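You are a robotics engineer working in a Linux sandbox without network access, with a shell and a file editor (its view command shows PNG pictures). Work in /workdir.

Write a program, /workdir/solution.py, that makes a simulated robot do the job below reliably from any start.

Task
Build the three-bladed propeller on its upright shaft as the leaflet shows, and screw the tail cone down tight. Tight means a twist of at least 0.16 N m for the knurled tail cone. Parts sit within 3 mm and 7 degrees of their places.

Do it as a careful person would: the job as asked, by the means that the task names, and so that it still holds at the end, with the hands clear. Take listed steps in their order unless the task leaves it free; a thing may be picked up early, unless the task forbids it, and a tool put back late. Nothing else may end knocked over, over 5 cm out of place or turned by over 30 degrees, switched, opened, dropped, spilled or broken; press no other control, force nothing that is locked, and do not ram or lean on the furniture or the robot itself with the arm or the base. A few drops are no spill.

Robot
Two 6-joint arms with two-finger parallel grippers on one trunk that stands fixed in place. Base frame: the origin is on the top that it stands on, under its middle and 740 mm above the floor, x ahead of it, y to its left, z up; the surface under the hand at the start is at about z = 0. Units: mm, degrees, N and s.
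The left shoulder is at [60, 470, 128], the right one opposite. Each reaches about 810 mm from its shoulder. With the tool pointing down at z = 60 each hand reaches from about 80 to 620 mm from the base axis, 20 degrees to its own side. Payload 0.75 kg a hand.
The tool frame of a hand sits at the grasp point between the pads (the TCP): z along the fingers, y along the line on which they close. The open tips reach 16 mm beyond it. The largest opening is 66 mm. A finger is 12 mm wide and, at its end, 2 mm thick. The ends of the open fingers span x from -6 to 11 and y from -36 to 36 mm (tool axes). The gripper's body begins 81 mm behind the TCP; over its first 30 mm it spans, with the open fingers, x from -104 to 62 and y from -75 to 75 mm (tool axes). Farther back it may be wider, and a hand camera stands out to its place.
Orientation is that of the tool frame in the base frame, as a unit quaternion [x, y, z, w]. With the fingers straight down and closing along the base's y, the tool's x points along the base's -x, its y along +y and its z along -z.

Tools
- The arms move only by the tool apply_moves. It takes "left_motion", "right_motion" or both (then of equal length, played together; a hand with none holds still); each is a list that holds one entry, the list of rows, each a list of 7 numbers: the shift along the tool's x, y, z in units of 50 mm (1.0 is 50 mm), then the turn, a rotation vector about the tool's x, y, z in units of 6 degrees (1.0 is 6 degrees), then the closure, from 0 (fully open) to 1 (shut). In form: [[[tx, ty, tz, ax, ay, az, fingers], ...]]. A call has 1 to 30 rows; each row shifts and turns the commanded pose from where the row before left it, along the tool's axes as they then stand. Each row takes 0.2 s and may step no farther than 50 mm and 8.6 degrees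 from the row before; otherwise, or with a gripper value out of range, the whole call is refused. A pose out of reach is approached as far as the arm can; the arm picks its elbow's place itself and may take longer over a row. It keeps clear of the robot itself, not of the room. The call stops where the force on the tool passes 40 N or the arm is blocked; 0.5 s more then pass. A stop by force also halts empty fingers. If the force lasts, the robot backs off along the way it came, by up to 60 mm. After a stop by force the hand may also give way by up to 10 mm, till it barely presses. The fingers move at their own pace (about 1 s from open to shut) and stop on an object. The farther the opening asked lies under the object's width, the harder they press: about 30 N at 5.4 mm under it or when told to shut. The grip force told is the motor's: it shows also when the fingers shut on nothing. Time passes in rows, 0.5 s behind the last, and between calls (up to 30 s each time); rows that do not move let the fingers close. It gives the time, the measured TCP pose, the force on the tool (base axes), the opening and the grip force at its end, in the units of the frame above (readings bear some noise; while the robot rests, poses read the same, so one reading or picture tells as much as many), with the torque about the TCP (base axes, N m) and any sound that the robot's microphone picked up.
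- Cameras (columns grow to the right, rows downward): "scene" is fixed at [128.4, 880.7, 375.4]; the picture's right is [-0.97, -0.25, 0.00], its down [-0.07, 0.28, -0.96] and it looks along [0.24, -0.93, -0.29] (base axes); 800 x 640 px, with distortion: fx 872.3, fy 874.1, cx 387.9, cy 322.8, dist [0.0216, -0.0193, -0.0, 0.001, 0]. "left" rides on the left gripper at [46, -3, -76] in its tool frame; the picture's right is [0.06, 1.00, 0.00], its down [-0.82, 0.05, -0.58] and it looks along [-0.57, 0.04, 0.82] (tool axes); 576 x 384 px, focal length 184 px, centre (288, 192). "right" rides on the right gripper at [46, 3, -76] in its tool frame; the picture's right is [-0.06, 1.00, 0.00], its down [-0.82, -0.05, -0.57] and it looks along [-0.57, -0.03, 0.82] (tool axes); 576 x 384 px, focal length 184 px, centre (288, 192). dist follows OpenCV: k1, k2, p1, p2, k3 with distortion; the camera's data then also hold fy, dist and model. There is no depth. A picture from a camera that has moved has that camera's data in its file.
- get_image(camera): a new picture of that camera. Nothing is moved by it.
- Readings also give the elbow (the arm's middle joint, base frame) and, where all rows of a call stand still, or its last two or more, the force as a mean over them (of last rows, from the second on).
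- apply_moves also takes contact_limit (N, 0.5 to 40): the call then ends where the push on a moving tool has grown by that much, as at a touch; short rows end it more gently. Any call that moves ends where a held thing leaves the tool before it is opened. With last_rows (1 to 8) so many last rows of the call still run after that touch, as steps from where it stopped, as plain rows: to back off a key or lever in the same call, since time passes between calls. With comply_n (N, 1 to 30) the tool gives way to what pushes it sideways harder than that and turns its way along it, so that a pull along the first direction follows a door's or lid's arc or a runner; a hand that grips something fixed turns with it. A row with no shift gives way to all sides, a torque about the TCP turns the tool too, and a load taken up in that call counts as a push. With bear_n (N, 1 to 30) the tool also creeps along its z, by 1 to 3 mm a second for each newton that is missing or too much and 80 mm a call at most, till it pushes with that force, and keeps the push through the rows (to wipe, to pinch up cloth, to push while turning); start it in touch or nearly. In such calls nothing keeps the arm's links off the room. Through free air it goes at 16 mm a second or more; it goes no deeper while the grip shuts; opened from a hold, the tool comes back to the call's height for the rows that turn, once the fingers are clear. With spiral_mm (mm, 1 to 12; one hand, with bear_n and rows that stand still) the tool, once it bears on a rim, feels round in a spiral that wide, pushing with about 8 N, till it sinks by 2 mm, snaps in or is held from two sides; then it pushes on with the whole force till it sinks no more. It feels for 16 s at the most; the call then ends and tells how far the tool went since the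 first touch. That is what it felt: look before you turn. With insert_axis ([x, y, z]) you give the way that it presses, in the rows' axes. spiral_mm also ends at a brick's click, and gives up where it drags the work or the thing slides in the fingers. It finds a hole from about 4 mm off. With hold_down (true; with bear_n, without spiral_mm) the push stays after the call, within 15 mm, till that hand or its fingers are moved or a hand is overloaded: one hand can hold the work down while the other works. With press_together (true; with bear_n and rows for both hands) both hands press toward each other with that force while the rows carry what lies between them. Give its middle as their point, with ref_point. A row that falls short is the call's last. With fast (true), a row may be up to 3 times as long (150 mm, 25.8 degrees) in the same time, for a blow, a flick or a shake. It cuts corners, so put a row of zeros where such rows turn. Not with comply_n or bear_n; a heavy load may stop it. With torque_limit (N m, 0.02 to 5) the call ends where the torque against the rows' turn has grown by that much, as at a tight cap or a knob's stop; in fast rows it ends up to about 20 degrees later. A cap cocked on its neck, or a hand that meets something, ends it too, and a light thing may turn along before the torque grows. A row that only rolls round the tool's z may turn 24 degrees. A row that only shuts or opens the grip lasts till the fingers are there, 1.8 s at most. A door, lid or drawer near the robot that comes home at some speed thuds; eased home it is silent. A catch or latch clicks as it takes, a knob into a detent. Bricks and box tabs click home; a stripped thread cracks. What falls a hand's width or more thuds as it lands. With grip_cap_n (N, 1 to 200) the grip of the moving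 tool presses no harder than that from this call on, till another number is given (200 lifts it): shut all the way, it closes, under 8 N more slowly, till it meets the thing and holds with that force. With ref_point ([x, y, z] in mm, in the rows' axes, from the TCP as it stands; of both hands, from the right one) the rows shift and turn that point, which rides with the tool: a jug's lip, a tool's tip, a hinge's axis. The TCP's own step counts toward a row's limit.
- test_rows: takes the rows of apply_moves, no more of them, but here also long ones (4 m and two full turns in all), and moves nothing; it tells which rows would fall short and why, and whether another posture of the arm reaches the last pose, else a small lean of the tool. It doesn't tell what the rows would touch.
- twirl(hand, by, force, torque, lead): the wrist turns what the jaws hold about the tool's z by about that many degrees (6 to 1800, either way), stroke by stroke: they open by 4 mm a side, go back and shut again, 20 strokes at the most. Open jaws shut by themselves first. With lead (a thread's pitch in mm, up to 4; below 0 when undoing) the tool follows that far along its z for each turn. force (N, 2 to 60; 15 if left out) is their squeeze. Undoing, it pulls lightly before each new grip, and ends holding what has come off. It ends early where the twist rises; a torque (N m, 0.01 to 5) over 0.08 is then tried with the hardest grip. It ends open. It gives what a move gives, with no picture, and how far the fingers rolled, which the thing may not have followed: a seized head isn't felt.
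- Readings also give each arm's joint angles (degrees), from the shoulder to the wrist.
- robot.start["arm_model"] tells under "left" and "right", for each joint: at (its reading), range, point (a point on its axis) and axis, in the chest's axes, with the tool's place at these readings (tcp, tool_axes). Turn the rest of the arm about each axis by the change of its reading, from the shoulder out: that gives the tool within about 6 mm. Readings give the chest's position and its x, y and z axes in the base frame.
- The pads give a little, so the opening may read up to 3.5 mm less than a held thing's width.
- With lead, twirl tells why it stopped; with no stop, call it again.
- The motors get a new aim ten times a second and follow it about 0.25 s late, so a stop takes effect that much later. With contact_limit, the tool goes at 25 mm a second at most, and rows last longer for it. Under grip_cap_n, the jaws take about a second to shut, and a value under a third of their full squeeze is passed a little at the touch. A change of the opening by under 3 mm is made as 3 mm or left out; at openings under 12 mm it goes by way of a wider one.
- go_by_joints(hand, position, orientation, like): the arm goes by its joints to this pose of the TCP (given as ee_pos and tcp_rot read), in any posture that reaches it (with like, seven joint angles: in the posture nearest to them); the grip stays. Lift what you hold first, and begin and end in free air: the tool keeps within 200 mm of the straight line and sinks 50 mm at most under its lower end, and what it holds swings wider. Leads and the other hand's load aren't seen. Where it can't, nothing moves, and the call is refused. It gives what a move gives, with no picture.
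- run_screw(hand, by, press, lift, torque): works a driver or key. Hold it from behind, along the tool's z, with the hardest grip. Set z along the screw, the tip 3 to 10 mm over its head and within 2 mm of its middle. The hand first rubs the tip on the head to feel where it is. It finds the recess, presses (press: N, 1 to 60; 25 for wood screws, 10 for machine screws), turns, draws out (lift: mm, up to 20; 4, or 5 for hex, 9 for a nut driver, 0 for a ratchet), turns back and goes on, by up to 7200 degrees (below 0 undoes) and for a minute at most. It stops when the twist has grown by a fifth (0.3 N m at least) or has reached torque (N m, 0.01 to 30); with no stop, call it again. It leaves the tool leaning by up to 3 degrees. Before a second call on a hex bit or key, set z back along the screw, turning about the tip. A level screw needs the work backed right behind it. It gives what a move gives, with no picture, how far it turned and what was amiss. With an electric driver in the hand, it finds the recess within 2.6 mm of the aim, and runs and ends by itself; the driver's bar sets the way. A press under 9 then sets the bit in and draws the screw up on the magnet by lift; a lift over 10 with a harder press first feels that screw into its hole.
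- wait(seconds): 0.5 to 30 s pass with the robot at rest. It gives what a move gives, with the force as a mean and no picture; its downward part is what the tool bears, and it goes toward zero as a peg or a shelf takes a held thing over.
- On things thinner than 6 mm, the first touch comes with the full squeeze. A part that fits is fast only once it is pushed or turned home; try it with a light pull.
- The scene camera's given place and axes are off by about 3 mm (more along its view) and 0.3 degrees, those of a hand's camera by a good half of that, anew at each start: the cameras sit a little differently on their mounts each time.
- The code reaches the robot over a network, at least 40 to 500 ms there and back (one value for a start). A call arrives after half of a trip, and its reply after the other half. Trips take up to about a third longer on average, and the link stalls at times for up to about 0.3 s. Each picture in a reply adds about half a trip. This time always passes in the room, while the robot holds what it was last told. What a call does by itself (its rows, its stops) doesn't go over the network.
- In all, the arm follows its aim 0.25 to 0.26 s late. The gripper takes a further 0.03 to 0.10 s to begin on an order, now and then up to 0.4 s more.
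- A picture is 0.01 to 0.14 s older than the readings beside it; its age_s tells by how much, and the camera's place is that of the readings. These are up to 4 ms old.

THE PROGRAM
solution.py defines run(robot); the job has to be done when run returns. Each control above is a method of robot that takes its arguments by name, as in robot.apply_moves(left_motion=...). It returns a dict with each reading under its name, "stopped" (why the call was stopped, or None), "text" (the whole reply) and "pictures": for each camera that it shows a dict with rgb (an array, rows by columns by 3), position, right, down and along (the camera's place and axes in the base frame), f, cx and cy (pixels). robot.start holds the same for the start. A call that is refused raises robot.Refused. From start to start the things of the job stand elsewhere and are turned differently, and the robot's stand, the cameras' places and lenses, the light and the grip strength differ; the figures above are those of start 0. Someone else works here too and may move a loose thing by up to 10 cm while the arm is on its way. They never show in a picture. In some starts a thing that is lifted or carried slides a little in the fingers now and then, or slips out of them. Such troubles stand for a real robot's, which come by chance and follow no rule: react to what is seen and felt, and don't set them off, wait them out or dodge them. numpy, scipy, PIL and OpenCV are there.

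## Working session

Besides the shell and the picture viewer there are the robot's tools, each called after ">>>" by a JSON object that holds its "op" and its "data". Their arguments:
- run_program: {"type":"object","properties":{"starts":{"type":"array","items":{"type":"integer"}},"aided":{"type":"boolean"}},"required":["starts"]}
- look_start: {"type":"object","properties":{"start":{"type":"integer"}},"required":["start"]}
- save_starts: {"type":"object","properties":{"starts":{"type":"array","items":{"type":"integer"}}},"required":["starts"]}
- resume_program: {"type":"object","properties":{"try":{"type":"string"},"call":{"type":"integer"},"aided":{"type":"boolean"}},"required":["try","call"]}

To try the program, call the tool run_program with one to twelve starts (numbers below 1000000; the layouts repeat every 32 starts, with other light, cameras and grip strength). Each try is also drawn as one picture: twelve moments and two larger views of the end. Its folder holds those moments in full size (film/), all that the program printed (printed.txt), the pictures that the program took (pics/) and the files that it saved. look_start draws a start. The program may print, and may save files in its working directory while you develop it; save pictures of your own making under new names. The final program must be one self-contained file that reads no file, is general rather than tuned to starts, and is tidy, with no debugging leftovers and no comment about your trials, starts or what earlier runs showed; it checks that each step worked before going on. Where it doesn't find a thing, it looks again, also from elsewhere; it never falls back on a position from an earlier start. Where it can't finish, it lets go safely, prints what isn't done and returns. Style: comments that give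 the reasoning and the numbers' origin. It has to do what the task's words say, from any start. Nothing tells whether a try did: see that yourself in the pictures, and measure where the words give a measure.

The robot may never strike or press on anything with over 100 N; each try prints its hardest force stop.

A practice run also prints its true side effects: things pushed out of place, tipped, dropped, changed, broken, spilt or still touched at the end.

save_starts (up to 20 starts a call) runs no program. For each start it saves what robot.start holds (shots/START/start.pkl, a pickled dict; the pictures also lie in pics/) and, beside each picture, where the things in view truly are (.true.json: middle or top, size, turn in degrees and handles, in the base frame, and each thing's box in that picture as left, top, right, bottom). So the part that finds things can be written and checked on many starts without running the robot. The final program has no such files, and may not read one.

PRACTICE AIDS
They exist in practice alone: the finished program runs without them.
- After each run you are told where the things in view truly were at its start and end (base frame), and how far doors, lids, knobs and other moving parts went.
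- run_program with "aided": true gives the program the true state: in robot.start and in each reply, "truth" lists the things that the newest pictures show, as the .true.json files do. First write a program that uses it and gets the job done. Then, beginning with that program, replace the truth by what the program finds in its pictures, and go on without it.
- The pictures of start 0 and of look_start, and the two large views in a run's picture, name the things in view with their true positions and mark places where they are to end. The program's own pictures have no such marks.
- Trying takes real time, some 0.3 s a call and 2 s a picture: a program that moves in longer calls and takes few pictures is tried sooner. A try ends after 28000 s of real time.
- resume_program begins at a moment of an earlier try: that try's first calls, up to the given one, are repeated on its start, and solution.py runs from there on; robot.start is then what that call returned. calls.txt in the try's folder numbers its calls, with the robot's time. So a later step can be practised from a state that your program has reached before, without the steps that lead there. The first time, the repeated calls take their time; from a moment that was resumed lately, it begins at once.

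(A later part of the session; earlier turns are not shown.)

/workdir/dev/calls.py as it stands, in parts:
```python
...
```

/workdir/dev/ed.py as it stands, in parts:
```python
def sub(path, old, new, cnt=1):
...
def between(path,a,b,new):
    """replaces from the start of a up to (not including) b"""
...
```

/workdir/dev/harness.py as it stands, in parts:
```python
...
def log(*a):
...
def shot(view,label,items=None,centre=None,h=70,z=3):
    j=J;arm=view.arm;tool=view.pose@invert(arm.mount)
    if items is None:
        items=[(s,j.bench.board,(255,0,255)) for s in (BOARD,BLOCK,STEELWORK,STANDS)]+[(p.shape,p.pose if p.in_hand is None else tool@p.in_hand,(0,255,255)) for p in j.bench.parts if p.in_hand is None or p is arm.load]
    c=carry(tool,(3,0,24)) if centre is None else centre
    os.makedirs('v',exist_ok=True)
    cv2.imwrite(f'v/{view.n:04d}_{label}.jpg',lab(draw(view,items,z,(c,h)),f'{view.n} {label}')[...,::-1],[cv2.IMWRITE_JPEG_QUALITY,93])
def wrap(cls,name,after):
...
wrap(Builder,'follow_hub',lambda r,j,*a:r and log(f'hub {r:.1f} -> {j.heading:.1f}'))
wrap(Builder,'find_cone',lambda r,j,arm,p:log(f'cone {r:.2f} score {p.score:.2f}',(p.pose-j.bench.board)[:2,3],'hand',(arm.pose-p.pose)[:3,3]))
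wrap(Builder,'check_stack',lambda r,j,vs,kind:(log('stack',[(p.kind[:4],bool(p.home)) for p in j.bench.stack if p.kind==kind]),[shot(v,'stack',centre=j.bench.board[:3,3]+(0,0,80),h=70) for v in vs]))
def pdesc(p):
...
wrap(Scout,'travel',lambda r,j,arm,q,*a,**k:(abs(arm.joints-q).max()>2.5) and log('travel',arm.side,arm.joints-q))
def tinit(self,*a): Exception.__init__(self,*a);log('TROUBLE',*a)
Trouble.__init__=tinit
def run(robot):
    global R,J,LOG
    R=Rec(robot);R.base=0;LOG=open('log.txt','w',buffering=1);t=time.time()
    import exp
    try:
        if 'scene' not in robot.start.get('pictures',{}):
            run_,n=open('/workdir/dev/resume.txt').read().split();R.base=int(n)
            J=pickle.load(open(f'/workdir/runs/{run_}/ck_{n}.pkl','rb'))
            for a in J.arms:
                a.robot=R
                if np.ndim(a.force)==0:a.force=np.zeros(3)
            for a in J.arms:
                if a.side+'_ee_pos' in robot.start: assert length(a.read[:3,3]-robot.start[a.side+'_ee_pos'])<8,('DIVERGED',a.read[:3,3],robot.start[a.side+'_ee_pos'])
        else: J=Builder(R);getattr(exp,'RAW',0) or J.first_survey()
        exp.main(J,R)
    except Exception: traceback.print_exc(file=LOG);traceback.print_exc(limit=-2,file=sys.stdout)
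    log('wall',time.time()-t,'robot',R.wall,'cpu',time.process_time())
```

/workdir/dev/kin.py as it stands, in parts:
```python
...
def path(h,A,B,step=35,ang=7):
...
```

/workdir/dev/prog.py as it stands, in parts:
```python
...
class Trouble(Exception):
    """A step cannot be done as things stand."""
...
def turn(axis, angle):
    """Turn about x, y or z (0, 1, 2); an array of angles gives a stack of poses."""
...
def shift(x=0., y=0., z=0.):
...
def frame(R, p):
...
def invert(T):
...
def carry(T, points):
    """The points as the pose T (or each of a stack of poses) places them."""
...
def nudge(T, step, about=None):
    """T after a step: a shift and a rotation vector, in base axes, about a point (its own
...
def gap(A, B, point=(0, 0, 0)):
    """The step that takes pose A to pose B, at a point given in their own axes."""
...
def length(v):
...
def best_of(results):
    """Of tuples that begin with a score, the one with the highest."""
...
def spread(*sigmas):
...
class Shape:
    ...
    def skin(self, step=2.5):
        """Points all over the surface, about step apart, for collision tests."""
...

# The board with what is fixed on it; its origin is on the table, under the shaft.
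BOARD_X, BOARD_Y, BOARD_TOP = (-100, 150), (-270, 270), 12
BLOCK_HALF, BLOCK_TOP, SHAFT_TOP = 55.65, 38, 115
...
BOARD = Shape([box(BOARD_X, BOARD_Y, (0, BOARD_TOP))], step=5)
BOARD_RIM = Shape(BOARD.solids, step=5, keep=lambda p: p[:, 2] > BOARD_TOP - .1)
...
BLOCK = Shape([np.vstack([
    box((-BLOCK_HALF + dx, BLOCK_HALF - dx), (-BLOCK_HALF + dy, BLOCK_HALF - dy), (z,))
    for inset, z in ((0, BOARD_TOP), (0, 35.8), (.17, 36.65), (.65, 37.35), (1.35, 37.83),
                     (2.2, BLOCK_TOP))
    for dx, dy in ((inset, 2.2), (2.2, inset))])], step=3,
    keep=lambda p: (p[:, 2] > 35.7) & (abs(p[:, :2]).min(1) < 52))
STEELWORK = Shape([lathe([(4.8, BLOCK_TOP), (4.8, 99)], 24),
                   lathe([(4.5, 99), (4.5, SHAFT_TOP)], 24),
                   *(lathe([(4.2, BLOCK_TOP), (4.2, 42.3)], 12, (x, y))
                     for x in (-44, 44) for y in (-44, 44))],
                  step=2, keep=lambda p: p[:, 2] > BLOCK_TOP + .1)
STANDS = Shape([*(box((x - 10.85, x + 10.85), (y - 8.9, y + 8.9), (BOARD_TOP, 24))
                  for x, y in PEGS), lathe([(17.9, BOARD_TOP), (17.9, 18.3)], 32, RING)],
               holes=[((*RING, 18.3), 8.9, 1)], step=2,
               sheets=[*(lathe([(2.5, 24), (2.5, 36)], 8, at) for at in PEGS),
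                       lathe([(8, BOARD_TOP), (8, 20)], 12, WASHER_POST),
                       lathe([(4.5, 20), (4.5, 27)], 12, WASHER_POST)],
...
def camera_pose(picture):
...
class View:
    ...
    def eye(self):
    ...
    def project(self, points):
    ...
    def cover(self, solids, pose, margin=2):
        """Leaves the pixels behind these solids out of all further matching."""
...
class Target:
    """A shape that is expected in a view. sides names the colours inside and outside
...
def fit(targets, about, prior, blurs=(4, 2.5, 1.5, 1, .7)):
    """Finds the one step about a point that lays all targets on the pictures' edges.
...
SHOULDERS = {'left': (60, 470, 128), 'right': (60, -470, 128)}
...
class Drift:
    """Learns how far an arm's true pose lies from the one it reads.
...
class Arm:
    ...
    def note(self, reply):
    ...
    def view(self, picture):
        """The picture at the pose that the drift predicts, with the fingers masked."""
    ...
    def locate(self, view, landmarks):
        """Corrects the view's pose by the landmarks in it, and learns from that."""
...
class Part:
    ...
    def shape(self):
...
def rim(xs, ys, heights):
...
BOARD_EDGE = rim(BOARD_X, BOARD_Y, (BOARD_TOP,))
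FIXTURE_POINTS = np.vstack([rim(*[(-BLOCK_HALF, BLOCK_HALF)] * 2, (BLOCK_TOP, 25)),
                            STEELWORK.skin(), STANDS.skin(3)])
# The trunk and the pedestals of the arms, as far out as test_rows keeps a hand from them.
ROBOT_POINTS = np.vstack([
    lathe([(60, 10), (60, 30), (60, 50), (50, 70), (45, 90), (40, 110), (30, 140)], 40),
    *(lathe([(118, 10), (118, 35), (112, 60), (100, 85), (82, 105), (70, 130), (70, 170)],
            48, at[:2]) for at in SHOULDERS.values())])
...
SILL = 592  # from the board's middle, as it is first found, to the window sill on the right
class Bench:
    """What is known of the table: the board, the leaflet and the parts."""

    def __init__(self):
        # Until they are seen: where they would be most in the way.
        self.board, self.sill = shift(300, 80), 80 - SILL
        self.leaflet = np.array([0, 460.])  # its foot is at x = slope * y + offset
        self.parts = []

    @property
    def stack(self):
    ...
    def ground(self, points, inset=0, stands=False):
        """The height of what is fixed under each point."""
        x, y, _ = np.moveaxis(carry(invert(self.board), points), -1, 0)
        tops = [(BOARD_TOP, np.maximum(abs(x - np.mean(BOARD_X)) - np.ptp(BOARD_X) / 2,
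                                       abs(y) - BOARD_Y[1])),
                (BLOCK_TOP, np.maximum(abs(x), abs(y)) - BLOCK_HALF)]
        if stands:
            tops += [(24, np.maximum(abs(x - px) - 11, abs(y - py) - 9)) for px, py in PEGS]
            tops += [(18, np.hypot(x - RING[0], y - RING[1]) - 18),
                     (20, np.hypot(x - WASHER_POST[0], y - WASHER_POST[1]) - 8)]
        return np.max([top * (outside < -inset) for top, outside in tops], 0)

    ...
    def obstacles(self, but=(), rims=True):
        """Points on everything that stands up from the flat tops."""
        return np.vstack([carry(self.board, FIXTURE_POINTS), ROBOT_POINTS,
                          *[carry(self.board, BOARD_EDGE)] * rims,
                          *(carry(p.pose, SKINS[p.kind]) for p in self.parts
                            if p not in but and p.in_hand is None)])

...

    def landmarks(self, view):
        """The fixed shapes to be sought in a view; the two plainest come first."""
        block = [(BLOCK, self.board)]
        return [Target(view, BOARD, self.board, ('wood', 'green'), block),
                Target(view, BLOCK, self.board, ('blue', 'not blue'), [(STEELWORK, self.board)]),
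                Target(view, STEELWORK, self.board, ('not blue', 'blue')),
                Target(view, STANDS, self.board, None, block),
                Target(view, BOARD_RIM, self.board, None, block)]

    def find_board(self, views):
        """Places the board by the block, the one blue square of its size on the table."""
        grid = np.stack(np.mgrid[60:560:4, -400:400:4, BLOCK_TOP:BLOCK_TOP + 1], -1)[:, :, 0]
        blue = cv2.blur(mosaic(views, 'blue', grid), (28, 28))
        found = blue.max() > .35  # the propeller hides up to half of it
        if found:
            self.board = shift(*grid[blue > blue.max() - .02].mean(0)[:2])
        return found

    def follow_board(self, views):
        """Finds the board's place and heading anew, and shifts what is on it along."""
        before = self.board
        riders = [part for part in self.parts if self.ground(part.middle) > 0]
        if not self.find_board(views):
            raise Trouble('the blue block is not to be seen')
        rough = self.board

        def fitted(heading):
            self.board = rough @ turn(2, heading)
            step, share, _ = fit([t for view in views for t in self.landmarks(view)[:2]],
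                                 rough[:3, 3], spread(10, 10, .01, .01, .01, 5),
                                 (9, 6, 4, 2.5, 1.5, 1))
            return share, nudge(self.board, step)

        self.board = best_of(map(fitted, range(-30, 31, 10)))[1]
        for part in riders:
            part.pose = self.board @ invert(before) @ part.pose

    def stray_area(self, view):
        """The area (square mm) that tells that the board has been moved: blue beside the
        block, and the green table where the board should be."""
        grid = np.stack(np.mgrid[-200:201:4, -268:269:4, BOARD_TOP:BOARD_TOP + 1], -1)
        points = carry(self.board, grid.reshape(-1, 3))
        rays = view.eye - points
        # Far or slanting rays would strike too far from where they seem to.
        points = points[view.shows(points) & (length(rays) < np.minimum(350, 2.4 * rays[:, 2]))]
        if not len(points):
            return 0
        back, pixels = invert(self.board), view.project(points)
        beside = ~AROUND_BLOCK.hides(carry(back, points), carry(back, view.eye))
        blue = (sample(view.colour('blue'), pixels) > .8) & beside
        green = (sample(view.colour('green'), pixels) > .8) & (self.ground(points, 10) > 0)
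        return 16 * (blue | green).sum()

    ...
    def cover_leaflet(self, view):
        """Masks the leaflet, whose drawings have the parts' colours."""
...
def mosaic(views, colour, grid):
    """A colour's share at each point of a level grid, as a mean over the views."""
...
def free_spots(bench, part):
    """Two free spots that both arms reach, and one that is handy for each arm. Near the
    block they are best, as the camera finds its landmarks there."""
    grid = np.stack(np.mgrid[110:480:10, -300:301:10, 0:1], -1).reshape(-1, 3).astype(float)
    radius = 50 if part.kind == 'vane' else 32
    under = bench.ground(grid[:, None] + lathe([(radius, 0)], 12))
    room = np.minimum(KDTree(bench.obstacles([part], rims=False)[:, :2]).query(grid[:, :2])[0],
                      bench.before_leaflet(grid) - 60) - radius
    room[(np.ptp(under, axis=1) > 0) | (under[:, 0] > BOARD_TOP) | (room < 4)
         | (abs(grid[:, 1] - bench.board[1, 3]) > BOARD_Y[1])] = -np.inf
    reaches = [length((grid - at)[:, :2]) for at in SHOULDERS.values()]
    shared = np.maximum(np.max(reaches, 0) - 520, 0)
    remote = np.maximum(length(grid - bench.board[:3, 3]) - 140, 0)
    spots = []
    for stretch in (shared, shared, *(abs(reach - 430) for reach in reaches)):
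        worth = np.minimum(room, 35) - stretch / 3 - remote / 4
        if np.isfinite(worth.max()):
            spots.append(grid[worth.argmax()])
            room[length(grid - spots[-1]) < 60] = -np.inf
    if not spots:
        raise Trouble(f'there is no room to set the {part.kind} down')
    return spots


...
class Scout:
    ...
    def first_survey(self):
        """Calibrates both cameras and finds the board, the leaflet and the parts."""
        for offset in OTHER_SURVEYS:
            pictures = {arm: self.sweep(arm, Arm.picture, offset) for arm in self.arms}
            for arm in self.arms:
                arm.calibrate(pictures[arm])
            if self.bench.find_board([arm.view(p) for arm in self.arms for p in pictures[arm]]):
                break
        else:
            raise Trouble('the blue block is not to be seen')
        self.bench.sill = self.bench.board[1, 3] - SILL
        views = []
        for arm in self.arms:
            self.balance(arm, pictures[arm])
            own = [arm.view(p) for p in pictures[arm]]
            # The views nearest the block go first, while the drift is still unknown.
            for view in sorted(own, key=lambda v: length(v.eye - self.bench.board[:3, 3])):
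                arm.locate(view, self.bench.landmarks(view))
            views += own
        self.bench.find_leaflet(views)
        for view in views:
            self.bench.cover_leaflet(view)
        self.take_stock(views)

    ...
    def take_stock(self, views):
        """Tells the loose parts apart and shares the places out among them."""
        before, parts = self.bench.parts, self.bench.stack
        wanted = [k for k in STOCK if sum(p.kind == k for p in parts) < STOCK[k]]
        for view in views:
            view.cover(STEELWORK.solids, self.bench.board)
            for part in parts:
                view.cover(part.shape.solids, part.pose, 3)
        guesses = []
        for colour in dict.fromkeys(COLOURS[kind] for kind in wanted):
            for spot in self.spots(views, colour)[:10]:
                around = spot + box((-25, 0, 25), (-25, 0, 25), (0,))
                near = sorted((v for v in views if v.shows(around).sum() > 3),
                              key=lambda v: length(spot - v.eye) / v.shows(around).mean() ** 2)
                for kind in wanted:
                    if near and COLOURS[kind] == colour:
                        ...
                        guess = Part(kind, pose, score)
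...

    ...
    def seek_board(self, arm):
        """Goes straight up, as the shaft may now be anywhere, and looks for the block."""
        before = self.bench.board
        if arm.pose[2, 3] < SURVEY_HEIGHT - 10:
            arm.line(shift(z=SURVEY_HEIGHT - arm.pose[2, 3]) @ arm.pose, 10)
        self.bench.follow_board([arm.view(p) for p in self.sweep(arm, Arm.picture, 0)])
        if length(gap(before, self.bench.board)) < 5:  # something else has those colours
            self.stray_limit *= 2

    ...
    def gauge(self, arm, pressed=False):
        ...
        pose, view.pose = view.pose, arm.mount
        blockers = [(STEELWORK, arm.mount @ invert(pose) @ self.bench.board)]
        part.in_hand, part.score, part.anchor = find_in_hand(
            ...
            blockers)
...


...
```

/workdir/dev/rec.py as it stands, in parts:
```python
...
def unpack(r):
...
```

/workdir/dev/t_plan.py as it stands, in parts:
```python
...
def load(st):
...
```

```bash
cd /workdir && cat > /tmp/e1.py <<'E'
import sys;sys.path.insert(0,'/workdir/dev')
from ed import *
f='src/d_bench.py'
sub(f,"""FIXTURE_POINTS = np.vstack([rim(*[(-BLOCK_HALF, BLOCK_HALF)] * 2, (BLOCK_TOP, 25)),
                            STEELWORK.skin(), STANDS.skin(3)])
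""","""BLOCK_POINTS = np.vstack([rim(*[(-BLOCK_HALF, BLOCK_HALF)] * 2, (BLOCK_TOP, 25)),
                          STEELWORK.skin()])
STAND_POINTS = STANDS.skin(3)
""")
sub(f,'''"""What is known of the table: the board, the leaflet and the parts."""''','''"""What is known of the table: the board, the block, the leaflet and the parts."""''')
sub(f,"""        self.board, self.sill = shift(300, 80), 80 - SILL
""","""        self.board = self.block = shift(300, 80)
        self.sill = 80 - SILL
""")
sub(f,"""                (BLOCK_TOP, np.maximum(abs(x), abs(y)) - BLOCK_HALF)]
""","""                (BLOCK_TOP, abs(carry(invert(self.block), points)[..., :2]).max(-1) - BLOCK_HALF)]
""")
sub(f,"""        return np.vstack([carry(self.board, FIXTURE_POINTS), ROBOT_POINTS,
                          *[carry(self.board, BOARD_EDGE)] * rims,
""","""        return np.vstack([carry(self.block, BLOCK_POINTS), carry(self.board, STAND_POINTS),
                          ROBOT_POINTS, *[carry(self.board, BOARD_EDGE)] * rims,
""")
between(f,"    def landmarks(self, view):","    def stray_area",'''    def landmarks(self, view):
        """The big shapes to be sought in a view; the two plainest come first."""
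        block = [(BLOCK, self.block)]
        return [Target(view, BOARD, self.board, ('wood', 'green'), block),
                Target(view, BLOCK, self.block, ('blue', 'not blue'), [(STEELWORK, self.block)]),
                Target(view, STEELWORK, self.block, ('not blue', 'blue')),
                Target(view, STANDS, self.board, None, block),
                Target(view, BOARD_RIM, self.board, None, block)]

    @staticmethod
    def find_block(views):
        """The rough pose of the one blue square of the block's size; None if there is none."""
        grid = np.stack(np.mgrid[60:560:4, -400:400:4, BLOCK_TOP:BLOCK_TOP + 1], -1)[:, :, 0]
        blue = cv2.blur(mosaic(views, 'blue', grid), (28, 28))
        if blue.max() < .35:  # the propeller hides up to half of it
            return None
        return shift(*grid[blue > blue.max() - .02].mean(0)[:2])

    def move_block(self, pose):
        for part in self.stack:
            part.pose = pose @ invert(self.block) @ part.pose
        self.block = pose

    def follow_block(self, view):
        """The block stands loose on the board, and a hand on the shaft can shove it. So the
        view is laid on the board alone, to see whether the block then shows elsewhere."""
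        outline, block, steelwork, *fixtures = self.landmarks(view)
        about, blurs = self.block[:3, 3], (6, 4, 2.5, 1.5, 1, .7)
        prior, shove = spread(2, 2, 1.5, .4, .4, .4), spread(4, 4, 0, 0, 0, 3)
        step, _, information = fit([outline, *fixtures], about, prior, blurs)
        doubt = np.linalg.inv(information + np.linalg.inv(prior)) + Drift.PLAY
        block.pose = steelwork.pose = nudge(self.block, step)
        step, share, _ = fit([block, steelwork], about, doubt + shove, blurs)
        step = shove @ np.linalg.solve(doubt + shove, step)
        self.DEBUG = step[[0, 1, 5]], np.sqrt(np.diag(doubt))[[0, 1, 5]], share, np.sqrt(step @ np.linalg.solve(doubt, step))
        if share > .4 and step @ np.linalg.solve(doubt, step) > 5 ** 2:
            self.move_block(nudge(self.block, step))

    def follow_board(self, views):
        """Finds the block wherever it is now, and whether the board has gone along."""
        rough = self.find_block(views)
        if rough is None:
            raise Trouble('the blue block is not to be seen')

        def fitted(shape, pose, *sides):
            step, share, _ = fit([Target(view, shape, pose, sides) for view in views], pose[:3, 3],
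                                 spread(10, 10, .01, .01, .01, 5), (9, 6, 4, 2.5, 1.5, 1))
            return share, nudge(pose, step)

        block = best_of(fitted(BLOCK, rough @ turn(2, heading), 'blue', 'not blue')
                        for heading in range(-30, 31, 10))[1]
        board = best_of(fitted(BOARD, pose, 'wood', 'green')
                        for pose in (self.board, block @ invert(self.block) @ self.board))[1]
        for part in self.parts:
            if not part.fitted and self.ground(part.middle) > 0:
                part.pose = board @ invert(self.board) @ part.pose
        self.board = board
        self.move_block(block)

''')
sub(f,"""        back, pixels = invert(self.board), view.project(points)""","""        back, pixels = invert(self.block), view.project(points)""")
sub('src/d_plan.py',"length(grid - bench.board[:3, 3]) - 140","length(grid - bench.block[:3, 3]) - 140")
f='src/e_job.py'
sub(f,"""            if self.bench.find_board([arm.view(p) for arm in self.arms for p in pictures[arm]]):
                break
        else:
            raise Trouble('the blue block is not to be seen')
        self.bench.sill = self.bench.board[1, 3] - SILL
""","""            block = Bench.find_block([arm.view(p) for arm in self.arms for p in pictures[arm]])
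            if block is not None:
                break
        else:
            raise Trouble('the blue block is not to be seen')
        self.bench.board = self.bench.block = block
        self.bench.sill = block[1, 3] - SILL
""")
sub(f,"key=lambda v: length(v.eye - self.bench.board[:3, 3])):","key=lambda v: length(v.eye - block[:3, 3])):")
sub(f,"view.cover(STEELWORK.solids, self.bench.board)","view.cover(STEELWORK.solids, self.bench.block)")
sub(f,"before = self.bench.board\n","before = self.bench.block\n")
sub(f,"gap(before, self.bench.board)","gap(before, self.bench.block)")
sub(f,"invert(pose) @ self.bench.board)]","invert(pose) @ self.bench.block)]")
sub(f,"""        arm.locate(view, self.bench.landmarks(view))
        view.free = free
""","""        if self.bench.stack and length((view.eye - self.bench.block[:3, 3])[:2]) < 130:
            self.bench.follow_block(view)
        arm.locate(view, self.bench.landmarks(view))
        view.free = free
""")
sub('src/g_build.py',"self.bench.board","self.bench.block",99)
sub('src/a_geom.py',"# The board with what is fixed on it; its origin is on the table, under the shaft.","# The board and the block have their origins on the table, under the shaft as it first stands.")
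f='dev/harness.py'
sub(f,"[(s,j.bench.board,(255,0,255)) for s in (BOARD,BLOCK,STEELWORK,STANDS)]","[(s,j.bench.board if s in (BOARD,STANDS) else j.bench.block,(255,0,255)) for s in (BOARD,BLOCK,STEELWORK,STANDS)]")
sub(f,"(p.pose-j.bench.board)","(p.pose-j.bench.block)")
sub(f,"centre=j.bench.board[:3,3]","centre=j.bench.block[:3,3]")
sub(f,"def tinit","wrap(Bench,'move_block',lambda r,b,T:log('BLOCK',gap(b.board,T)[[0,1,5]].round(1)))\ndef tinit")
sub(f,"            for a in J.arms:\n                a.robot=R","            J.bench.__dict__.setdefault('block',J.bench.board)\n            for a in J.arms:\n                a.robot=R")
sub('dev/sum.sh',"BOARD|","BOARD|BLOCK|")
E
python /tmp/e1.py && ./build.sh dev && cat > dev/t_block.py <<'E'
import sys,pickle,glob,re
import prog,rec
from prog import *
def one(run):
    out=[];L=rec.load(run);cks=list(map(int,re.findall(r'CHECKPOINT (\d+)',open(f'/workdir/runs/{run}/log.txt').read())))
    for a,b in zip(cks,cks[1:]+[len(L)]):
        j=pickle.load(open(f'/workdir/runs/{run}/ck_{a}.pkl','rb'));j.bench.block=j.bench.board
        for n in range(a+1,min(b+1,len(L))):
            name,k,r=L[n]
            if name=='apply_moves':
                for arm in j.arms: arm.note(r)
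            if name!='get_image':continue
            arm=next(x for x in j.arms if x.side==k['camera']);view=arm.view(rec.unpack(r)['pictures'][arm.side])
            dist=length((view.eye-j.bench.board[:3,3])[:2])
            for p in j.bench.stack: view.cover(p.shape.solids,p.pose,3)
            j.bench.cover_leaflet(view)
            if dist<130:
                j.bench.follow_block(view)
                out.append((run,n,dist,len(j.bench.stack),*j.bench.DEBUG,gap(j.bench.board,j.bench.block)[[0,1,5]]))
            arm.locate(view,j.bench.landmarks(view))
    return out
if __name__=='__main__':
    from multiprocessing import Pool
    cv2.setNumThreads(1)
    with Pool(2) as p: res=sum(p.map(one,sorted(f.split('/')[-1] for r in sys.argv[1:] for f in glob.glob(f'/workdir/runs/{r}*'))),[])
    pickle.dump(res,open('/tmp/block.pkl','wb'))
    np.set_printoptions(precision=1,suppress=True)
    print(len(res),np.percentile([r[7] for r in res],[50,90,99]))
    for r in res:
        if r[7]>3.3: print(r[0],r[1],f'{r[2]:.0f}',r[3],r[4],r[5],f'{r[6]:.2f} m {r[7]:.1f}',r[8])
E
cd dev && export OMP_NUM_THREADS=1 OPENBLAS_NUM_THREADS=1 && time python t_block.py 033_ 031_
```

```text
2416 [0.8 1.8 4.8]
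031_start64 266 66 4 [-0.3  0.4 -0.6] [0.4 0.6 0.2] 0.73 m 4.1 [0. 0. 0.]
031_start65 460 121 7 [ 0.6 -0.4 -0.3] [0.3 0.4 0.1] 0.88 m 3.5 [0. 0. 0.]
031_start65 640 122 7 [ 0.7 -0.8 -0.3] [0.3 0.4 0.1] 0.86 m 4.0 [0. 0. 0.]
031_start67 333 107 4 [-0.4 -0.8 -0.5] [0.7 0.7 0.3] 0.10 m 5.3 [0. 0. 0.]
031_start67 363 57 4 [1.2 0.2 0.4] [0.5 1.5 0.2] 0.52 m 4.5 [0. 0. 0.]
031_start69 112 57 1 [-0.3 -1.3 -0.1] [0.4 0.4 0.1] 0.57 m 3.5 [0. 0. 0.]
031_start69 114 57 1 [ 0.9  3.  -0. ] [0.4 0.5 0.1] 0.55 m 7.1 [ 0.9  3.  -0. ]
031_start69 120 130 1 [-0.9 -2.8  0. ] [0.4 0.5 0.1] 0.54 m 6.8 [ 0.   0.2 -0. ]
031_start69 417 123 6 [ 0.4  0.4 -0.4] [0.3 0.4 0.1] 0.71 m 4.4 [0. 0. 0.]
031_start71 308 91 5 [ 0.6 -0.3 -0.3] [0.4 0.4 0.1] 0.45 m 3.4 [0. 0. 0.]
031_start72 87 31 0 [ 0.8 -2.5  0.4] [0.4 0.5 0.1] 0.63 m 5.5 [ 0.8 -2.5  0.4]
031_start72 95 94 0 [-0.8  2.4 -0.5] [0.4 0.7 0.1] 0.67 m 5.8 [-0.1 -0.1 -0.1]
031_start74 186 121 3 [ 0.9  0.3 -0.5] [0.5 0.8 0.1] 0.36 m 4.8 [0. 0. 0.]
031_start76 782 113 7 [ 0.6  0.5 -0.3] [0.3 0.4 0.1] 0.82 m 3.5 [0. 0. 0.]
033_start79 115 78 2 [ 0.6  1.9 -0.2] [0.5 0.8 0.2] 0.87 m 4.0 [0. 0. 0.]
033_start79 298 122 5 [ 0.9 -0.7 -0.6] [0.3 0.4 0.1] 0.57 m 5.8 [ 0.9 -0.7 -0.6]
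033_start79 300 49 5 [-0.7  0.3  0.6] [0.3 0.4 0.1] 0.72 m 6.0 [ 0.1 -0.4  0. ]
033_start82 328 89 5 [ 0.7  0.4 -0.6] [0.5 1.6 0.2] 0.18 m 3.7 [0. 0. 0.]
033_start82 558 44 7 [ 1.2 -1.9 -1.7] [0.4 0.4 0.1] 0.66 m 16.5 [ 1.2 -1.9 -1.7]
033_start83 493 47 7 [-0.2 -2.9  0.2] [0.4 1.1 0.2] 0.87 m 3.7 [0. 0. 0.]
033_start83 658 46 7 [ 2.6 -4.5 -4.4] [0.3 0.4 0.1] 0.52 m 41.7 [ 2.6 -4.5 -4.4]
033_start83 664 112 8 [ 0.8 -1.1 -1. ] [0.3 0.4 0.1] 0.23 m 9.6 [0. 0. 0.]
033_start83 666 88 8 [ 2.9 -4.4 -4.4] [0.3 0.4 0.1] 0.73 m 41.9 [ 2.9 -4.4 -4.4]
033_start83 698 38 7 [ 2.6 -4.7 -4.4] [0.3 0.4 0.1] 0.81 m 44.8 [ 2.6 -4.7 -4.4]
033_start83 720 123 7 [ 0.4  0.1 -0.5] [0.3 0.4 0.1] 0.76 m 4.3 [ 2.6 -4.7 -4.4]
033_start83 726 119 5 [ 1.9 -3.3 -3.2] [0.3 0.4 0.1] 0.51 m 29.7 [ 1.9 -3.3 -3.2]
033_start83 728 109 5 [ 0.9 -0.8 -1.4] [0.4 0.4 0.1] 0.66 m 13.1 [ 2.8 -4.1 -4.6]
033_start83 759 102 4 [ 3.6 -3.5 -2.8] [0.3 0.4 0.1] 0.28 m 29.9 [0. 0. 0.]
033_start83 761 90 4 [ 2.5 -4.4 -4.5] [0.3 0.4 0.1] 0.25 m 41.4 [0. 0. 0.]
033_start83 766 107 4 [ 2.5 -4.5 -4.5] [0.3 1.  0.1] 0.65 m 33.8 [ 2.5 -4.5 -4.5]
033_start83 799 43 4 [ 2.9 -3.9 -4.3] [0.7 0.9 0.2] 0.56 m 27.0 [ 2.9 -3.9 -4.3]
033_start83 806 107 4 [ 2.5 -4.6 -4.4] [0.4 0.5 0.1] 0.65 m 38.1 [ 2.5 -4.6 -4.4]
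033_start83 842 41 2 [ 2.4 -4.4 -4.3] [0.3 0.4 0.1] 0.51 m 38.2 [ 2.4 -4.4 -4.3]
033_start83 849 120 2 [ 2.4 -4.3 -4.5] [0.3 0.6 0.1] 0.26 m 44.3 [0. 0. 0.]
033_start83 851 109 2 [ 2.4 -4.  -4.4] [0.4 0.4 0.1] 0.33 m 37.9 [0. 0. 0.]
033_start83 853 46 2 [ 2.3 -4.3 -4.3] [0.3 0.4 0.1] 0.50 m 39.5 [ 2.3 -4.3 -4.3]
033_start83 861 88 2 [ 0.3 -0.6 -0.4] [0.3 0.5 0.1] 0.45 m 3.9 [ 2.3 -4.3 -4.3]
033_start87 450 122 5 [ 0.1 -1.   0.6] [0.3 0.5 0.1] 0.73 m 5.7 [ 0.1 -1.   0.6]
033_start87 459 57 5 [ 0.3  0.4 -0.4] [0.3 0.5 0.1] 0.90 m 3.9 [ 0.1 -1.   0.6]
033_start87 461 47 5 [ 0.1  0.5 -0.5] [0.3 0.4 0.1] 0.81 m 4.3 [ 0.1 -1.   0.6]
033_start87 463 95 5 [ 0.1  0.6 -0.5] [0.3 0.4 0.1] 0.76 m 4.5 [ 0.1 -1.   0.6]
033_start88 62 45 0 [-0.4  1.4 -0. ] [0.4 0.5 0.2] 0.57 m 3.5 [0. 0. 0.]
033_start88 97 35 1 [ 0.2 -1.6 -0. ] [0.4 0.5 0.1] 0.72 m 3.6 [0. 0. 0.]
033_start88 105 35 1 [ 0.  -1.6  0. ] [0.4 0.5 0.1] 0.72 m 3.5 [0. 0. 0.]
033_start88 125 119 2 [-0.7  1.7 -0.2] [0.3 0.5 0.1] 0.44 m 4.2 [0. 0. 0.]
real	2m55.163s
user	5m6.740s
sys	0m3.450s
```

```bash
cd /workdir && cat dev/t_short.py; awk -F'[][ ]' '$2>=465 && $2<=530' runs/033_start83/log.txt | cut -c1-150 | head -60
```

```text
import sys,rec,glob,numpy as np,pickle
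from prog import *
np.set_printoptions(precision=1,suppress=True,linewidth=200)
out=[]
for f in sorted(f.split('/')[-1] for r in sys.argv[1:] for f in glob.glob(f'/workdir/runs/{r}_start*')):
    L=rec.load(f)
    rd=lambda r,s:frame(Rotation.from_quat(r[s+'_tcp_rot']).as_matrix(),r[s+'_ee_pos'])
    aim={s:rd(L[0][2],s) for s in SHOULDERS}
    for n,(name,k,r) in enumerate(L):
        if name!='apply_moves':continue
        s='left' if 'left_motion' in k else 'right';rows=np.array(k[s+'_motion'][0])[:,:6]*[50,50,50,6,6,6]
        a0=aim[s]
        for row in rows: aim[s]=aim[s]@nudge(np.eye(4),row)
        read=rd(r,s);F=np.array(r[s+'_wrist_force']);T=np.array(r[s+'_torque'])
        if r['stopped'] or 'bear_n' in k: aim[s]=read;continue
        q=joints_for(s,read);short=gap(read,aim[s]);W=turn(2,-q[0])[:3,:3]
        M=joint_motions(s,q)[0]
        tau=M[:3].T@F/DEG/1000+M[3:].T@T
        if len(rows)<30 or np.abs(rows[-1]).max()<5:
            out.append((f,n,s,length(gap(a0,aim[s])[:3]),q,np.r_[W@short[:3],W@short[3:]],W@F,tau,joints_for(s,aim[s])-q))
            if length(F)<14 and (length(short[:2])>8 or abs(short[2])>19 or length(short[3:])>3) and length(gap(a0,aim[s])[:3])>3: aim[s]=read
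pickle.dump(out,open('/tmp/short.pkl','wb'))
[465 801s] CHECKPOINT 465 cone
[466 801s] === PLAN cone left cost 3.6 at [271. 100.  12.] lean 0 grip 0
[474 801s] sight cone 0.60 [268.9  98.   12.9] tilt 0.1 xhead -0.0 zhead -96
[475 801s] === PLAN cone left cost 3.2 at [269.  98.  13.] lean 0 grip 0
[488 835s] grip left 0 -> 15.3 33.1
[490 835s] gauge 0.57 [-1.2  0.1 17.5] [0. 0. 0.]
[490 835s] picked True lean 2 grip 1
[490 835s] start_on
[493 835s] gauge 0.57 [-1.9  0.1 16.9] [ 0.2 -1.4 -0.1]
[495 835s] gauge 0.62 [-1.9 -0.  16.9] [ 0.5 -1.   0. ]
[504 868s] settle False [-0.5  2.3 -9.4 -1.6 -0.6 -0. ]
[505 868s] gauge 0.61 [-1.9 -0.1 17. ] [ 0.6 -0.9 -0. ]
[505 868s] miss [ 1.1 -2.8 26.6  1.5  0.6  0.1]
[514 885s] settle False [-0.4  1.6 -5.3 -0.6 -0.4  0. ]
[515 885s] gauge 0.60 [-1.9  0.  17. ] [ 0.4 -1.  -0. ]
[515 885s] miss [ 0.9 -2.8 23.2  0.7  0.5 -0.1]
[523 901s] settle False [ 0.  -0.6 -0.2 -4.2 -1.8  0.4]
[524 901s] gauge 0.62 [-1.6 -0.  18.1] [ 0.5  0.6 -0. ]
[524 901s] miss [-0.5  2.2 16.7  2.7  1.7 -0.3]
[526 904s] STOP stopped in row 3 (left hand): the force on the tool passed its limit at 40 N (the readings are from after the stop); the commanded pos
[526 904s] TROUBLE stopped in row 3 (left hand): the force on the tool passed its limit at 40 N (the readings are from after the stop)
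[526 904s] RECOVER cone 0
[526 904s] CHECKPOINT 526 recover
[528 908s] PUT ASIDE
```

```bash
cd /workdir && awk -F'[][ ]' '$2>=290 && $2<=520' runs/033_start87/log.txt | cut -c1-150 | head -150
```

```text
[290 429s] gauge 0.56 [ 4.8 -0.6 16.4] [-0.1 -1.4 -1.1]
[290 429s] miss [-0.8 -0.3 -1.9 -0.6 -0.4  0.3]
[298 429s] hub -2.5 -> -92.2
[298 429s] on_stack vane 0.75 [0.3 0.1 0.7 4.  0.5 1.3]
[298 429s] on_stack vane 0.56 [ 0.2 -0.2  0.6  0.6  3.9  0.3]
[298 429s] on_stack vane 0.20 [-0.   0.2  0.9  2.2 -5.8  0.6]
[298 429s] stack [('vane', True), ('vane', True)]
[298 429s] CHECKPOINT 298 vane
[299 429s] === PLAN vane right cost 8.0 at [ 196. -186.   11.] lean 34 grip 16
[303 429s] sight vane 0.92 [ 195.5 -184.6   10.9] tilt 42.7 xhead 88.0 zhead 174
[304 429s] === PLAN vane right cost 7.8 at [ 195. -185.   11.] lean 31 grip 16
[312 464s] grip right 0 -> 7.7 32.9
[314 464s] gauge 0.69 [ 6.5  0.  11.6] [0. 0. 0.]
[314 464s] picked True lean 32 grip 2
[314 464s] start_on
[317 464s] gauge 0.69 [ 6.1 -0.  12.4] [ 0.3 -0.8 -0.3]
[326 464s] gauge 0.66 [ 6.3  0.2 12.3] [-0.2 -0.3  0.1]
[326 464s] hub -0.1 -> -92.3
[326 464s] miss [-0.8  1.3 17.5 -0.9 -0.1 -0.3]
[329 464s] gauge 0.66 [ 6.3  0.2 12.4] [-0.5 -0.5  0.3]
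[329 464s] hub -0.1 -> -92.3
[329 464s] miss [-1.   1.9 17.3 -1.   0.4  0. ]
[332 464s] gauge 0.68 [ 6.3  0.3 12.3] [-0.7 -0.3  0.4]
[332 464s] hub -0.0 -> -92.3
[332 464s] miss [-1.1  1.5 17.5 -1.2  0.7 -0.1]
[340 507s] settle False [ 0.1 -0.7 -1.   1.1 -0.4  0. ]
[341 507s] gauge 0.66 [ 6.2  0.2 12.4] [-0.4 -0.4  0.2]
[341 507s] hub -0.7 -> -93.0
[341 507s] miss [-1.7  1.9 18.2 -0.8  0.4  0.8]
[342 509s] miss [-0.6  0.6 15.5 -0.8  0.4  0.8]
[343 510s] miss [-0.6  0.4 15.5 -0.9  0.4  0.9]
[344 511s] miss [-0.6  0.7 15.1 -0.8  0.5  0.9]
[345 512s] miss [-0.6  0.7 15.  -0.9  0.5  0.9]
[346 513s] miss [-1.1  1.1 14.4 -0.9  0.4  1. ]
[347 515s] miss [-1.2  1.2 14.2 -1.   0.6  1. ]
[348 515s] gauge 0.75 [ 6.5  0.2 11.5] [-0.8  5.  -0.1]
[348 515s] miss [-1.4  2.3 15.5 -4.2 -3.7  1.2]
[357 515s] gauge 0.73 [ 6.7  0.3 11.1] [-1.   5.3  0.1]
[357 515s] hub -0.7 -> -93.7
[357 515s] miss [-0.3  1.2 18.4 -0.8  0.2  0.5]
[362 515s] gauge 0.73 [ 6.8  0.4 11. ] [-1.   5.5  0.4]
[362 515s] hub -0.0 -> -93.7
[362 515s] miss [-0.6  1.8 16.5 -0.5  0.4 -0.2]
[365 515s] gauge 0.73 [ 6.8  0.3 11. ] [-1.1  5.5  0.3]
[365 515s] hub 0.0 -> -93.7
[365 515s] miss [-0.9  2.  16.9 -0.5  0.5  0.1]
[373 551s] settle False [ 0.5  0.6  0.9  0.5 -0.   0. ]
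[374 551s] gauge 0.72 [ 6.7  0.3 11.1] [-1.1  5.4  0.1]
[374 551s] hub -0.2 -> -93.9
[374 551s] miss [-1.7  0.7 16.7 -0.5  0.2  0.4]
[375 552s] miss [-0.6 -0.5 15.7 -0.5  0.1  0.3]
[376 553s] miss [-0.5 -0.3 15.6 -0.5  0.1  0.3]
[377 555s] miss [-0.5 -0.1 15.5 -0.4  0.3  0.3]
[378 556s] miss [-0.3  0.1 15.6 -0.3  0.4  0.2]
[379 557s] miss [-0.3  0.2 15.6 -0.3  0.4  0.2]
[380 558s] miss [-0.2  0.4 15.4 -0.3  0.4  0.2]
[380 558s] SPIRAL
[381 565s] STOP stopped in row 3 (right hand): it sank and bears again, or is held from two sides; the commanded pose is now the measured one []
[382 565s] gauge 0.62 [11.1  0.3  3.3] [-0.7 10.5  0.6]
[382 565s] miss [ 3.7 -9.2 13.7 -3.7 -2.8  0.1]
[394 584s] settle False [0.9 0.8 0.1 0.  0.  0. ]
[395 584s] gauge 0.65 [11.1  0.3  3.4] [-0.8 10.4  0.5]
[395 584s] hub -8.7 -> -102.7
[395 584s] miss [-3.7 -1.3 17.4 -0.   0.2  8.8]
[400 584s] gauge 0.67 [11.1  0.4  3.4] [-0.7 10.6  0.7]
[400 584s] hub -0.1 -> -102.7
[400 584s] miss [-1.1  2.2 17.9 -0.2 -0.1 -0.1]
[403 584s] gauge 0.67 [11.   0.3  3.4] [-0.4 10.5  0.4]
[403 584s] hub 0.7 -> -102.0
[403 584s] miss [-1.3  2.1 16.2 -0.1 -0.2 -0.4]
[411 608s] settle False [ 0.9 -0.   3.9 -0.6  0.6  0.1]
[412 608s] gauge 0.68 [11.1  0.2  3.4] [-0.5 10.3  0.4]
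[412 608s] hub 1.1 -> -100.9
[412 608s] miss [-1.9  1.7 13.3  0.8 -0.4 -1.1]
[413 610s] miss [-1.6 -0.4 14.5  0.5 -0.3 -1. ]
[414 611s] miss [-1.5 -0.3 14.   0.5 -0.3 -0.9]
[415 612s] miss [-1.2  0.2  9.6  0.2 -0.2 -1.1]
[416 613s] miss [-1.2  0.5  9.1  0.1 -0.1 -1. ]
[417 615s] miss [-1.2  1.   8.8  0.3 -0.  -1.1]
[418 616s] miss [-1.   1.3  8.6  0.3 -0.  -1.1]
[418 616s] SPIRAL
[420 616s] gauge 0.39 [10.9  0.2  2.9] [ 0.3 12.7  0.2]
[420 616s] miss [-2.8  1.7  8.3 -1.1 -1.1 -1.7]
[421 635s] miss [-1.1  0.3  7.3  0.7 -0.1 -0.4]
[423 641s] miss [-0.3  1.   7.2  0.9  0.1 -0.2]
[426 641s] gauge 0.65 [15.2  0.2 -4.1] [ 0.1 20.5  0.1]
[426 641s] miss [ 3.8 -1.5 13.4 -4.2 -5.8 -0.3]
[434 641s] hub 5.5 -> -95.4
[434 641s] on_stack vane 0.69 [ 0.5  0.2  0.3  2.7 -0.3  2.2]
[434 641s] on_stack vane 0.64 [ 0.2  0.2  0.4 -0.4  3.9 -1.5]
[434 641s] on_stack vane 0.10 [ 2.2  2.5 -1.7  2.   1.1  6.2]
[434 641s] stack [('vane', True), ('vane', True)]
[434 641s] TROUBLE a part has come off the stack
[434 641s] RECOVER vane 0
[434 641s] CHECKPOINT 434 recover
[442 641s] hub -0.1 -> -95.5
[442 641s] on_stack vane 0.66 [ 0.4  0.3  0.1  2.9 -0.   2.4]
[442 641s] on_stack vane 0.64 [ 0.2  0.2  0.4 -0.4  4.  -1.5]
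[442 641s] on_stack vane 0.09 [1.3 1.3 7.4 1.  0.6 3.2]
[442 641s] stack [('vane', True), ('vane', True)]
[467 641s] stock board [313.  26.] leaflet [  0.01 510.48]
[467 641s]     toothed half 1.09 [439.9 249.6  12.1] tilt 1.1 xhead 62.8 zhead 20
[467 641s]     vane 1.02 [270.9  57.7  51.5] tilt 51.5 xhead 153.9 zhead -147
[467 641s]     cone 0.67 [426.  -42.2  31.8] tilt 105.8 xhead -159.2 zhead 15
[467 641s] CHECKPOINT 467 vane
[469 641s] === PLAN vane right cost 3.6 at [271.  58.  51.] lean 26 grip 32
[473 641s] sight vane 1.04 [270.5  58.2  52. ] tilt 51.9 xhead 154.1 zhead -147
[474 641s] === PLAN vane right cost 3.4 at [270.  58.  52.] lean 26 grip 32
[488 739s] grip right 0 -> 7.75 32.7
[490 739s] gauge 0.67 [ 4.3 -0.1 14.7] [0. 0. 0.]
[490 739s] picked True lean 25 grip 22
[490 739s] start_on
[493 739s] gauge 0.79 [ 4.2 -0.1 15. ] [-0.3 -0.5 -0.5]
[495 739s] gauge 0.71 [ 4.2 -0.1 14.8] [-0.3 -0.4 -0.5]
[495 739s] hub -0.6 -> -96.1
[495 739s] miss [-0.7  1.4 17.6 -0.4  0.2  0.6]
[499 739s] gauge 0.71 [ 4.2 -0.1 14.9] [-0.4 -0.4 -0.4]
[499 739s] hub -0.0 -> -96.1
[499 739s] miss [-1.3  1.3 16.7 -1.   0.7  0.1]
[505 739s] gauge 0.79 [ 4.2 -0.1 14.8] [-0.3 -0.4 -0.5]
[505 739s] hub 0.2 -> -95.9
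[505 739s] miss [-0.9  1.3 18.5 -0.3  0.3  0.1]
[509 739s] gauge 0.78 [ 4.1 -0.2 14.9] [-0.3 -0.3 -0.6]
[509 739s] hub 0.0 -> -95.8
[509 739s] miss [-1.7  1.7 17.3 -0.5  0.4  0.3]
[510 773s] miss [-0.4  0.4 16.3 -0.5  0.2  0.3]
[511 774s] miss [-0.6  0.2 14.2 -0.7  0.3  0.2]
[512 775s] miss [-0.7  0.8 13.9 -0.5  0.6  0.2]
[513 776s] miss [-0.5  1.4 14.  -0.5  0.5 -0.1]
[514 778s] miss [-0.4  1.6 13.9 -0.6  0.7 -0.1]
[515 779s] miss [-0.2  2.2 13.5 -0.6  1.1 -0. ]
[516 779s] gauge 0.74 [ 4.1 -0.1 14.8] [-0.4  0.2 -0.4]
[516 779s] miss [-1.4  3.5 14.6 -1.   0.8 -0.1]
```

```bash
cd /workdir/dev && cat > t_read.py <<'E'
import sys,rec,glob,numpy as np
from prog import *
np.set_printoptions(precision=2,suppress=True,linewidth=200)
rd=lambda r,s:frame(Rotation.from_quat(r[s+'_tcp_rot']).as_matrix(),r[s+'_ee_pos'])
for f in sorted(f.split('/')[-1] for r in sys.argv[1:] for f in glob.glob(f'/workdir/runs/{r}*')):
    L=rec.load(f)
    for s in SHOULDERS:
        gm=invert(rd(L[0][2],s))@camera_pose(L[0][2]['pictures'][s]);last=L[0][2];D=[]
        for n,(name,k,r) in enumerate(L):
            if name=='apply_moves': last=r
            if name=='get_image' and k['camera']==s:
                P=camera_pose(r['pictures'][s])@invert(gm)
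                D.append(gap(np.eye(4),invert(rd(last,s))@P))
        D=np.array(D);print(f,s[0],len(D),np.median(D,0),np.percentile(abs(D),90,axis=0))
E
python t_read.py 033_start8; python calls.py 033_start87 318 347 | cut -c1-200
```

```text
033_start80 l 137 [-0.02  0.61 -0.06 -0.09 -0.    0.01] [0.63 1.41 0.39 0.16 0.09 0.09]
033_start80 r 39 [0.01 0.3  0.19 0.05 0.03 0.02] [1.12 1.05 0.55 0.11 0.08 0.09]
033_start81 l 84 [-0.49 -0.34 -0.04 -0.01 -0.01 -0.  ] [0.85 0.81 0.27 0.09 0.08 0.11]
033_start81 r 51 [-0.19 -0.11 -0.04 -0.04  0.01 -0.01] [1.19 0.77 0.42 0.13 0.07 0.08]
033_start82 l 73 [0.63 1.4  0.05 0.   0.09 0.06] [1.01 1.87 0.34 0.08 0.21 0.12]
033_start82 r 74 [-0.69  0.59 -0.02 -0.04  0.06  0.  ] [1.25 1.03 0.36 0.1  0.12 0.3 ]
033_start83 l 127 [ 0.66  0.25 -0.08  0.05  0.01  0.02] [1.46 0.83 0.5  0.12 0.08 0.07]
033_start83 r 146 [-0.16 -0.02  0.05 -0.02  0.09 -0.06] [0.7  0.89 0.35 0.09 0.16 0.12]
033_start84 l 90 [-0.52  0.49 -0.1   0.09  0.01 -0.03] [1.07 0.91 0.41 0.18 0.13 0.1 ]
033_start84 r 100 [-1.12 -0.19 -0.15  0.1  -0.09  0.05] [1.52 0.81 0.4  0.19 0.18 0.15]
033_start85 l 95 [ 0.66  0.17 -0.29 -0.03  0.04  0.07] [1.58 1.17 0.77 0.09 0.09 0.13]
033_start85 r 93 [ 0.01  0.38  0.11 -0.02  0.02 -0.05] [0.87 1.43 0.37 0.12 0.09 0.14]
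033_start86 l 159 [ 0.26 -0.73  0.2  -0.08 -0.04 -0.01] [1.06 1.81 0.43 0.15 0.11 0.09]
033_start86 r 12 [ 0.23 -0.19  0.21  0.04 -0.04  0.05] [0.61 0.29 0.34 0.13 0.07 0.11]
033_start87 l 106 [-0.79  1.4   0.1   0.07 -0.14  0.05] [1.41 1.86 0.42 0.18 0.25 0.15]
033_start87 r 95 [-1.36 -0.6  -0.26  0.01 -0.04 -0.02] [1.99 1.68 0.53 0.15 0.14 0.07]
033_start88 l 110 [-0.34  0.43 -0.13 -0.11  0.03  0.03] [0.87 0.91 0.37 0.17 0.1  0.12]
033_start88 r 31 [-0.47 -0.25  0.03 -0.09  0.07  0.  ] [1.43 0.73 0.49 0.13 0.12 0.08]
033_start89 l 73 [ 0.15 -0.   -0.08  0.04  0.06 -0.  ] [1.09 0.86 0.34 0.12 0.11 0.07]
033_start89 r 97 [ 0.45 -0.33 -0.04  0.03 -0.06  0.  ] [1.3  0.91 0.4  0.12 0.16 0.1 ]
318 r 10 d [ 1.8 -0.5 32.  -0.6  0.8  1.1] q [ 63.4  46.   40.3   3.   92.6 -82.2] p [301.3  36.  113.1] F [ -6.2 -11.9  -3.5] w 15.4 
319 r 5 d [-0.2  0.9  1.7 -0.3 -0.1  0.3] q [ 63.4  46.   40.1   3.2  93.  -81.7] p [300.4  35.5 114.4] F [-12.4 -24.4  -6.9] w 15.4 
320 r 5 d [-0.3 -0.3 -0.1  0.   0.  -0. ] q [ 63.5  46.4  39.4   3.2  93.3 -81.7] p [300.6  36.7 115. ] F [ 0.1 -2.3  1.9] w 15.4 
321 r 5 d [-0.   0.2  0.2 -0.2  0.2  0. ] q [ 63.7  46.4  39.6   3.1  93.2 -81.5] p [298.6  37.3 113.6] F [0.6 3.1 1.7] w 15.4 
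322 r 5 d [ 0.8  0.1 -0.4  0.1  0.4  0. ] q [ 63.7  46.3  39.8   2.8  93.  -81.5] p [299.6  36.9 113.1] F [2.4 5.7 6.4] w 15.4 
323 r 5 d [ 0.4  0.2 -0.6  0.   0.1  0. ] q [ 63.8  46.1  40.2   2.5  93.  -81.5] p [299.3  35.5 113.2] F [2.  2.3 2.7] w 15.4 
324 r 5 d [ 0.1 -0.4 -0.6  0.2  0.   0. ] q [ 63.8  46.1  40.    2.5  93.2 -81.5] p [299.6  35.5 114.4] F [-11.4 -22.6  -8.1] w 15.4 
325 r 5 d [ 0.  -0.5 -0.1  0.1 -0.1  0.1] q [ 63.8  46.1  39.9   2.5  92.9 -81.5] p [300.   36.4 114.3] F [1.6 1.2 1.5] w 15.4 
326 img
327 r 5 d [-0.3 -0.4 -0.1 -0.2 -0.  -0.4] q [ 63.7  46.2  39.5   2.6  93.6 -81.9] p [299.1  35.7 115.1] F [ -8.1 -14.8  -3. ] w 15.4 
328 r 5 d [ 0.2 -0.5  0.5  0.2 -0.2  0. ] q [ 63.7  46.4  39.4   2.8  93.2 -82. ] p [299.9  37.1 114.1] F [-0.7  0.1  0.8] w 15.4 
329 img
330 r 5 d [ 0.1 -0.  -0.2 -0.2  0.2 -0. ] q [ 63.6  46.5  39.2   2.7  93.5 -82. ] p [300.7  36.5 115. ] F [-13.9 -25.6  -7.1] w 15.4 
331 r 5 d [-0.1  0.6  1.1 -0.1 -0.2  0. ] q [ 63.6  46.5  39.1   3.   93.5 -82. ] p [299.9  36.8 114.5] F [0.7 0.4 1.9] w 15.4 
332 img
333 r 5 d [-0.1 -0.1 -0.  -0.2  0.2 -0.2] q [ 63.6  46.7  39.    2.6  93.5 -82. ] p [301.3  36.8 113.1] F [5.1 9.7 7.3] w 15.4 
334 r 5 d [-0.3  1.1  0.6 -0.2 -0.2 -0.1] q [ 63.4  46.7  39.3   2.9  93.6 -82.2] p [301.4  35.4 112.1] F [5.6 9.5 4.1] w 15.4 
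335 r 5 d [-0.8  0.5 -0.6  0.1 -0.3 -0.1] q [ 63.6  46.7  39.    3.   93.8 -82.2] p [299.6  36.4 113.9] F [-11.4 -23.2  -7.1] w 15.4 
336 r 5 d [-0.  -0.2 -0.3  0.1  0.1  0. ] q [ 63.7  46.7  39.    3.1  93.5 -82.2] p [299.3  37.4 113.4] F [ 8.5 16.2  9.2] w 15.4 
337 r 5 d [-0.   0.1  0.  -0.1  0.   0. ] q [ 63.6  46.7  39.1   3.1  93.4 -82.2] p [299.4  37.6 113.4] F [4.  7.8 7.1] w 15.4 
338 r 5 d [ 0.4  0.2 -0.6 -0.   0.1  0. ] q [ 63.7  46.4  39.6   3.1  93.2 -82.3] p [299.2  37.  113.3] F [ 9.2 18.2  8.9] w 15.4 
339 r 5 d [ 0.   0.2  0.   0.2 -0.   0. ] q [ 63.7  46.   40.3   3.   92.9 -82.3] p [299.   35.8 113.5] F [ -9.9 -22.7  -7.8] w 15.4 
340 r 5 d [0.3 0.4 1.1 0.1 0.  0.1] q [ 63.7  46.3  39.4   3.   93.2 -82. ] p [299.8  37.5 115.3] F [ -7.6 -14.4  -3.2] w 15.4 
341 img
342 r 3 d [ 0.3  0.2  4.9 -0.5  0.1  0. ] q [ 63.6  46.3  39.8   3.1  92.8 -82. ] p [299.5  37.5 113. ] F [ 6.7 14.  12. ] w 15.4 
343 r 3 d [ 0.3  0.2  4.9 -0.5  0.1  0. ] q [ 63.6  46.3  39.8   3.1  92.8 -82.1] p [299.5  37.4 113. ] F [-6.1 -9.1  3.8] w 15.4 
344 r 3 d [ 0.3  0.2  4.9 -0.5  0.1  0. ] q [ 63.6  46.2  40.    3.1  92.6 -82.1] p [299.5  37.6 112.6] F [-2.2 -2.3 10. ] w 15.4 
345 r 3 d [ 0.3  0.2  4.9 -0.5  0.1  0. ] q [ 63.6  46.4  39.7   3.2  92.8 -82.1] p [299.5  37.7 112.5] F [-10.5 -19.6   5.6] w 15.4 
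346 r 3 d [ 0.3  0.2  4.9 -0.5  0.1  0. ] q [ 63.7  46.5  39.7   3.1  92.8 -82.1] p [299.   38.  111.9] F [-10.6 -19.4  10.4] w 15.4 
347 r 3 d [ 0.3  0.2  4.9 -0.5  0.1  0. ] q [ 63.7  46.7  39.4   3.1  93.  -82.1] p [299.   38.2 111.7] F [ -7.6 -12.3  15.3] w 15.4 
```

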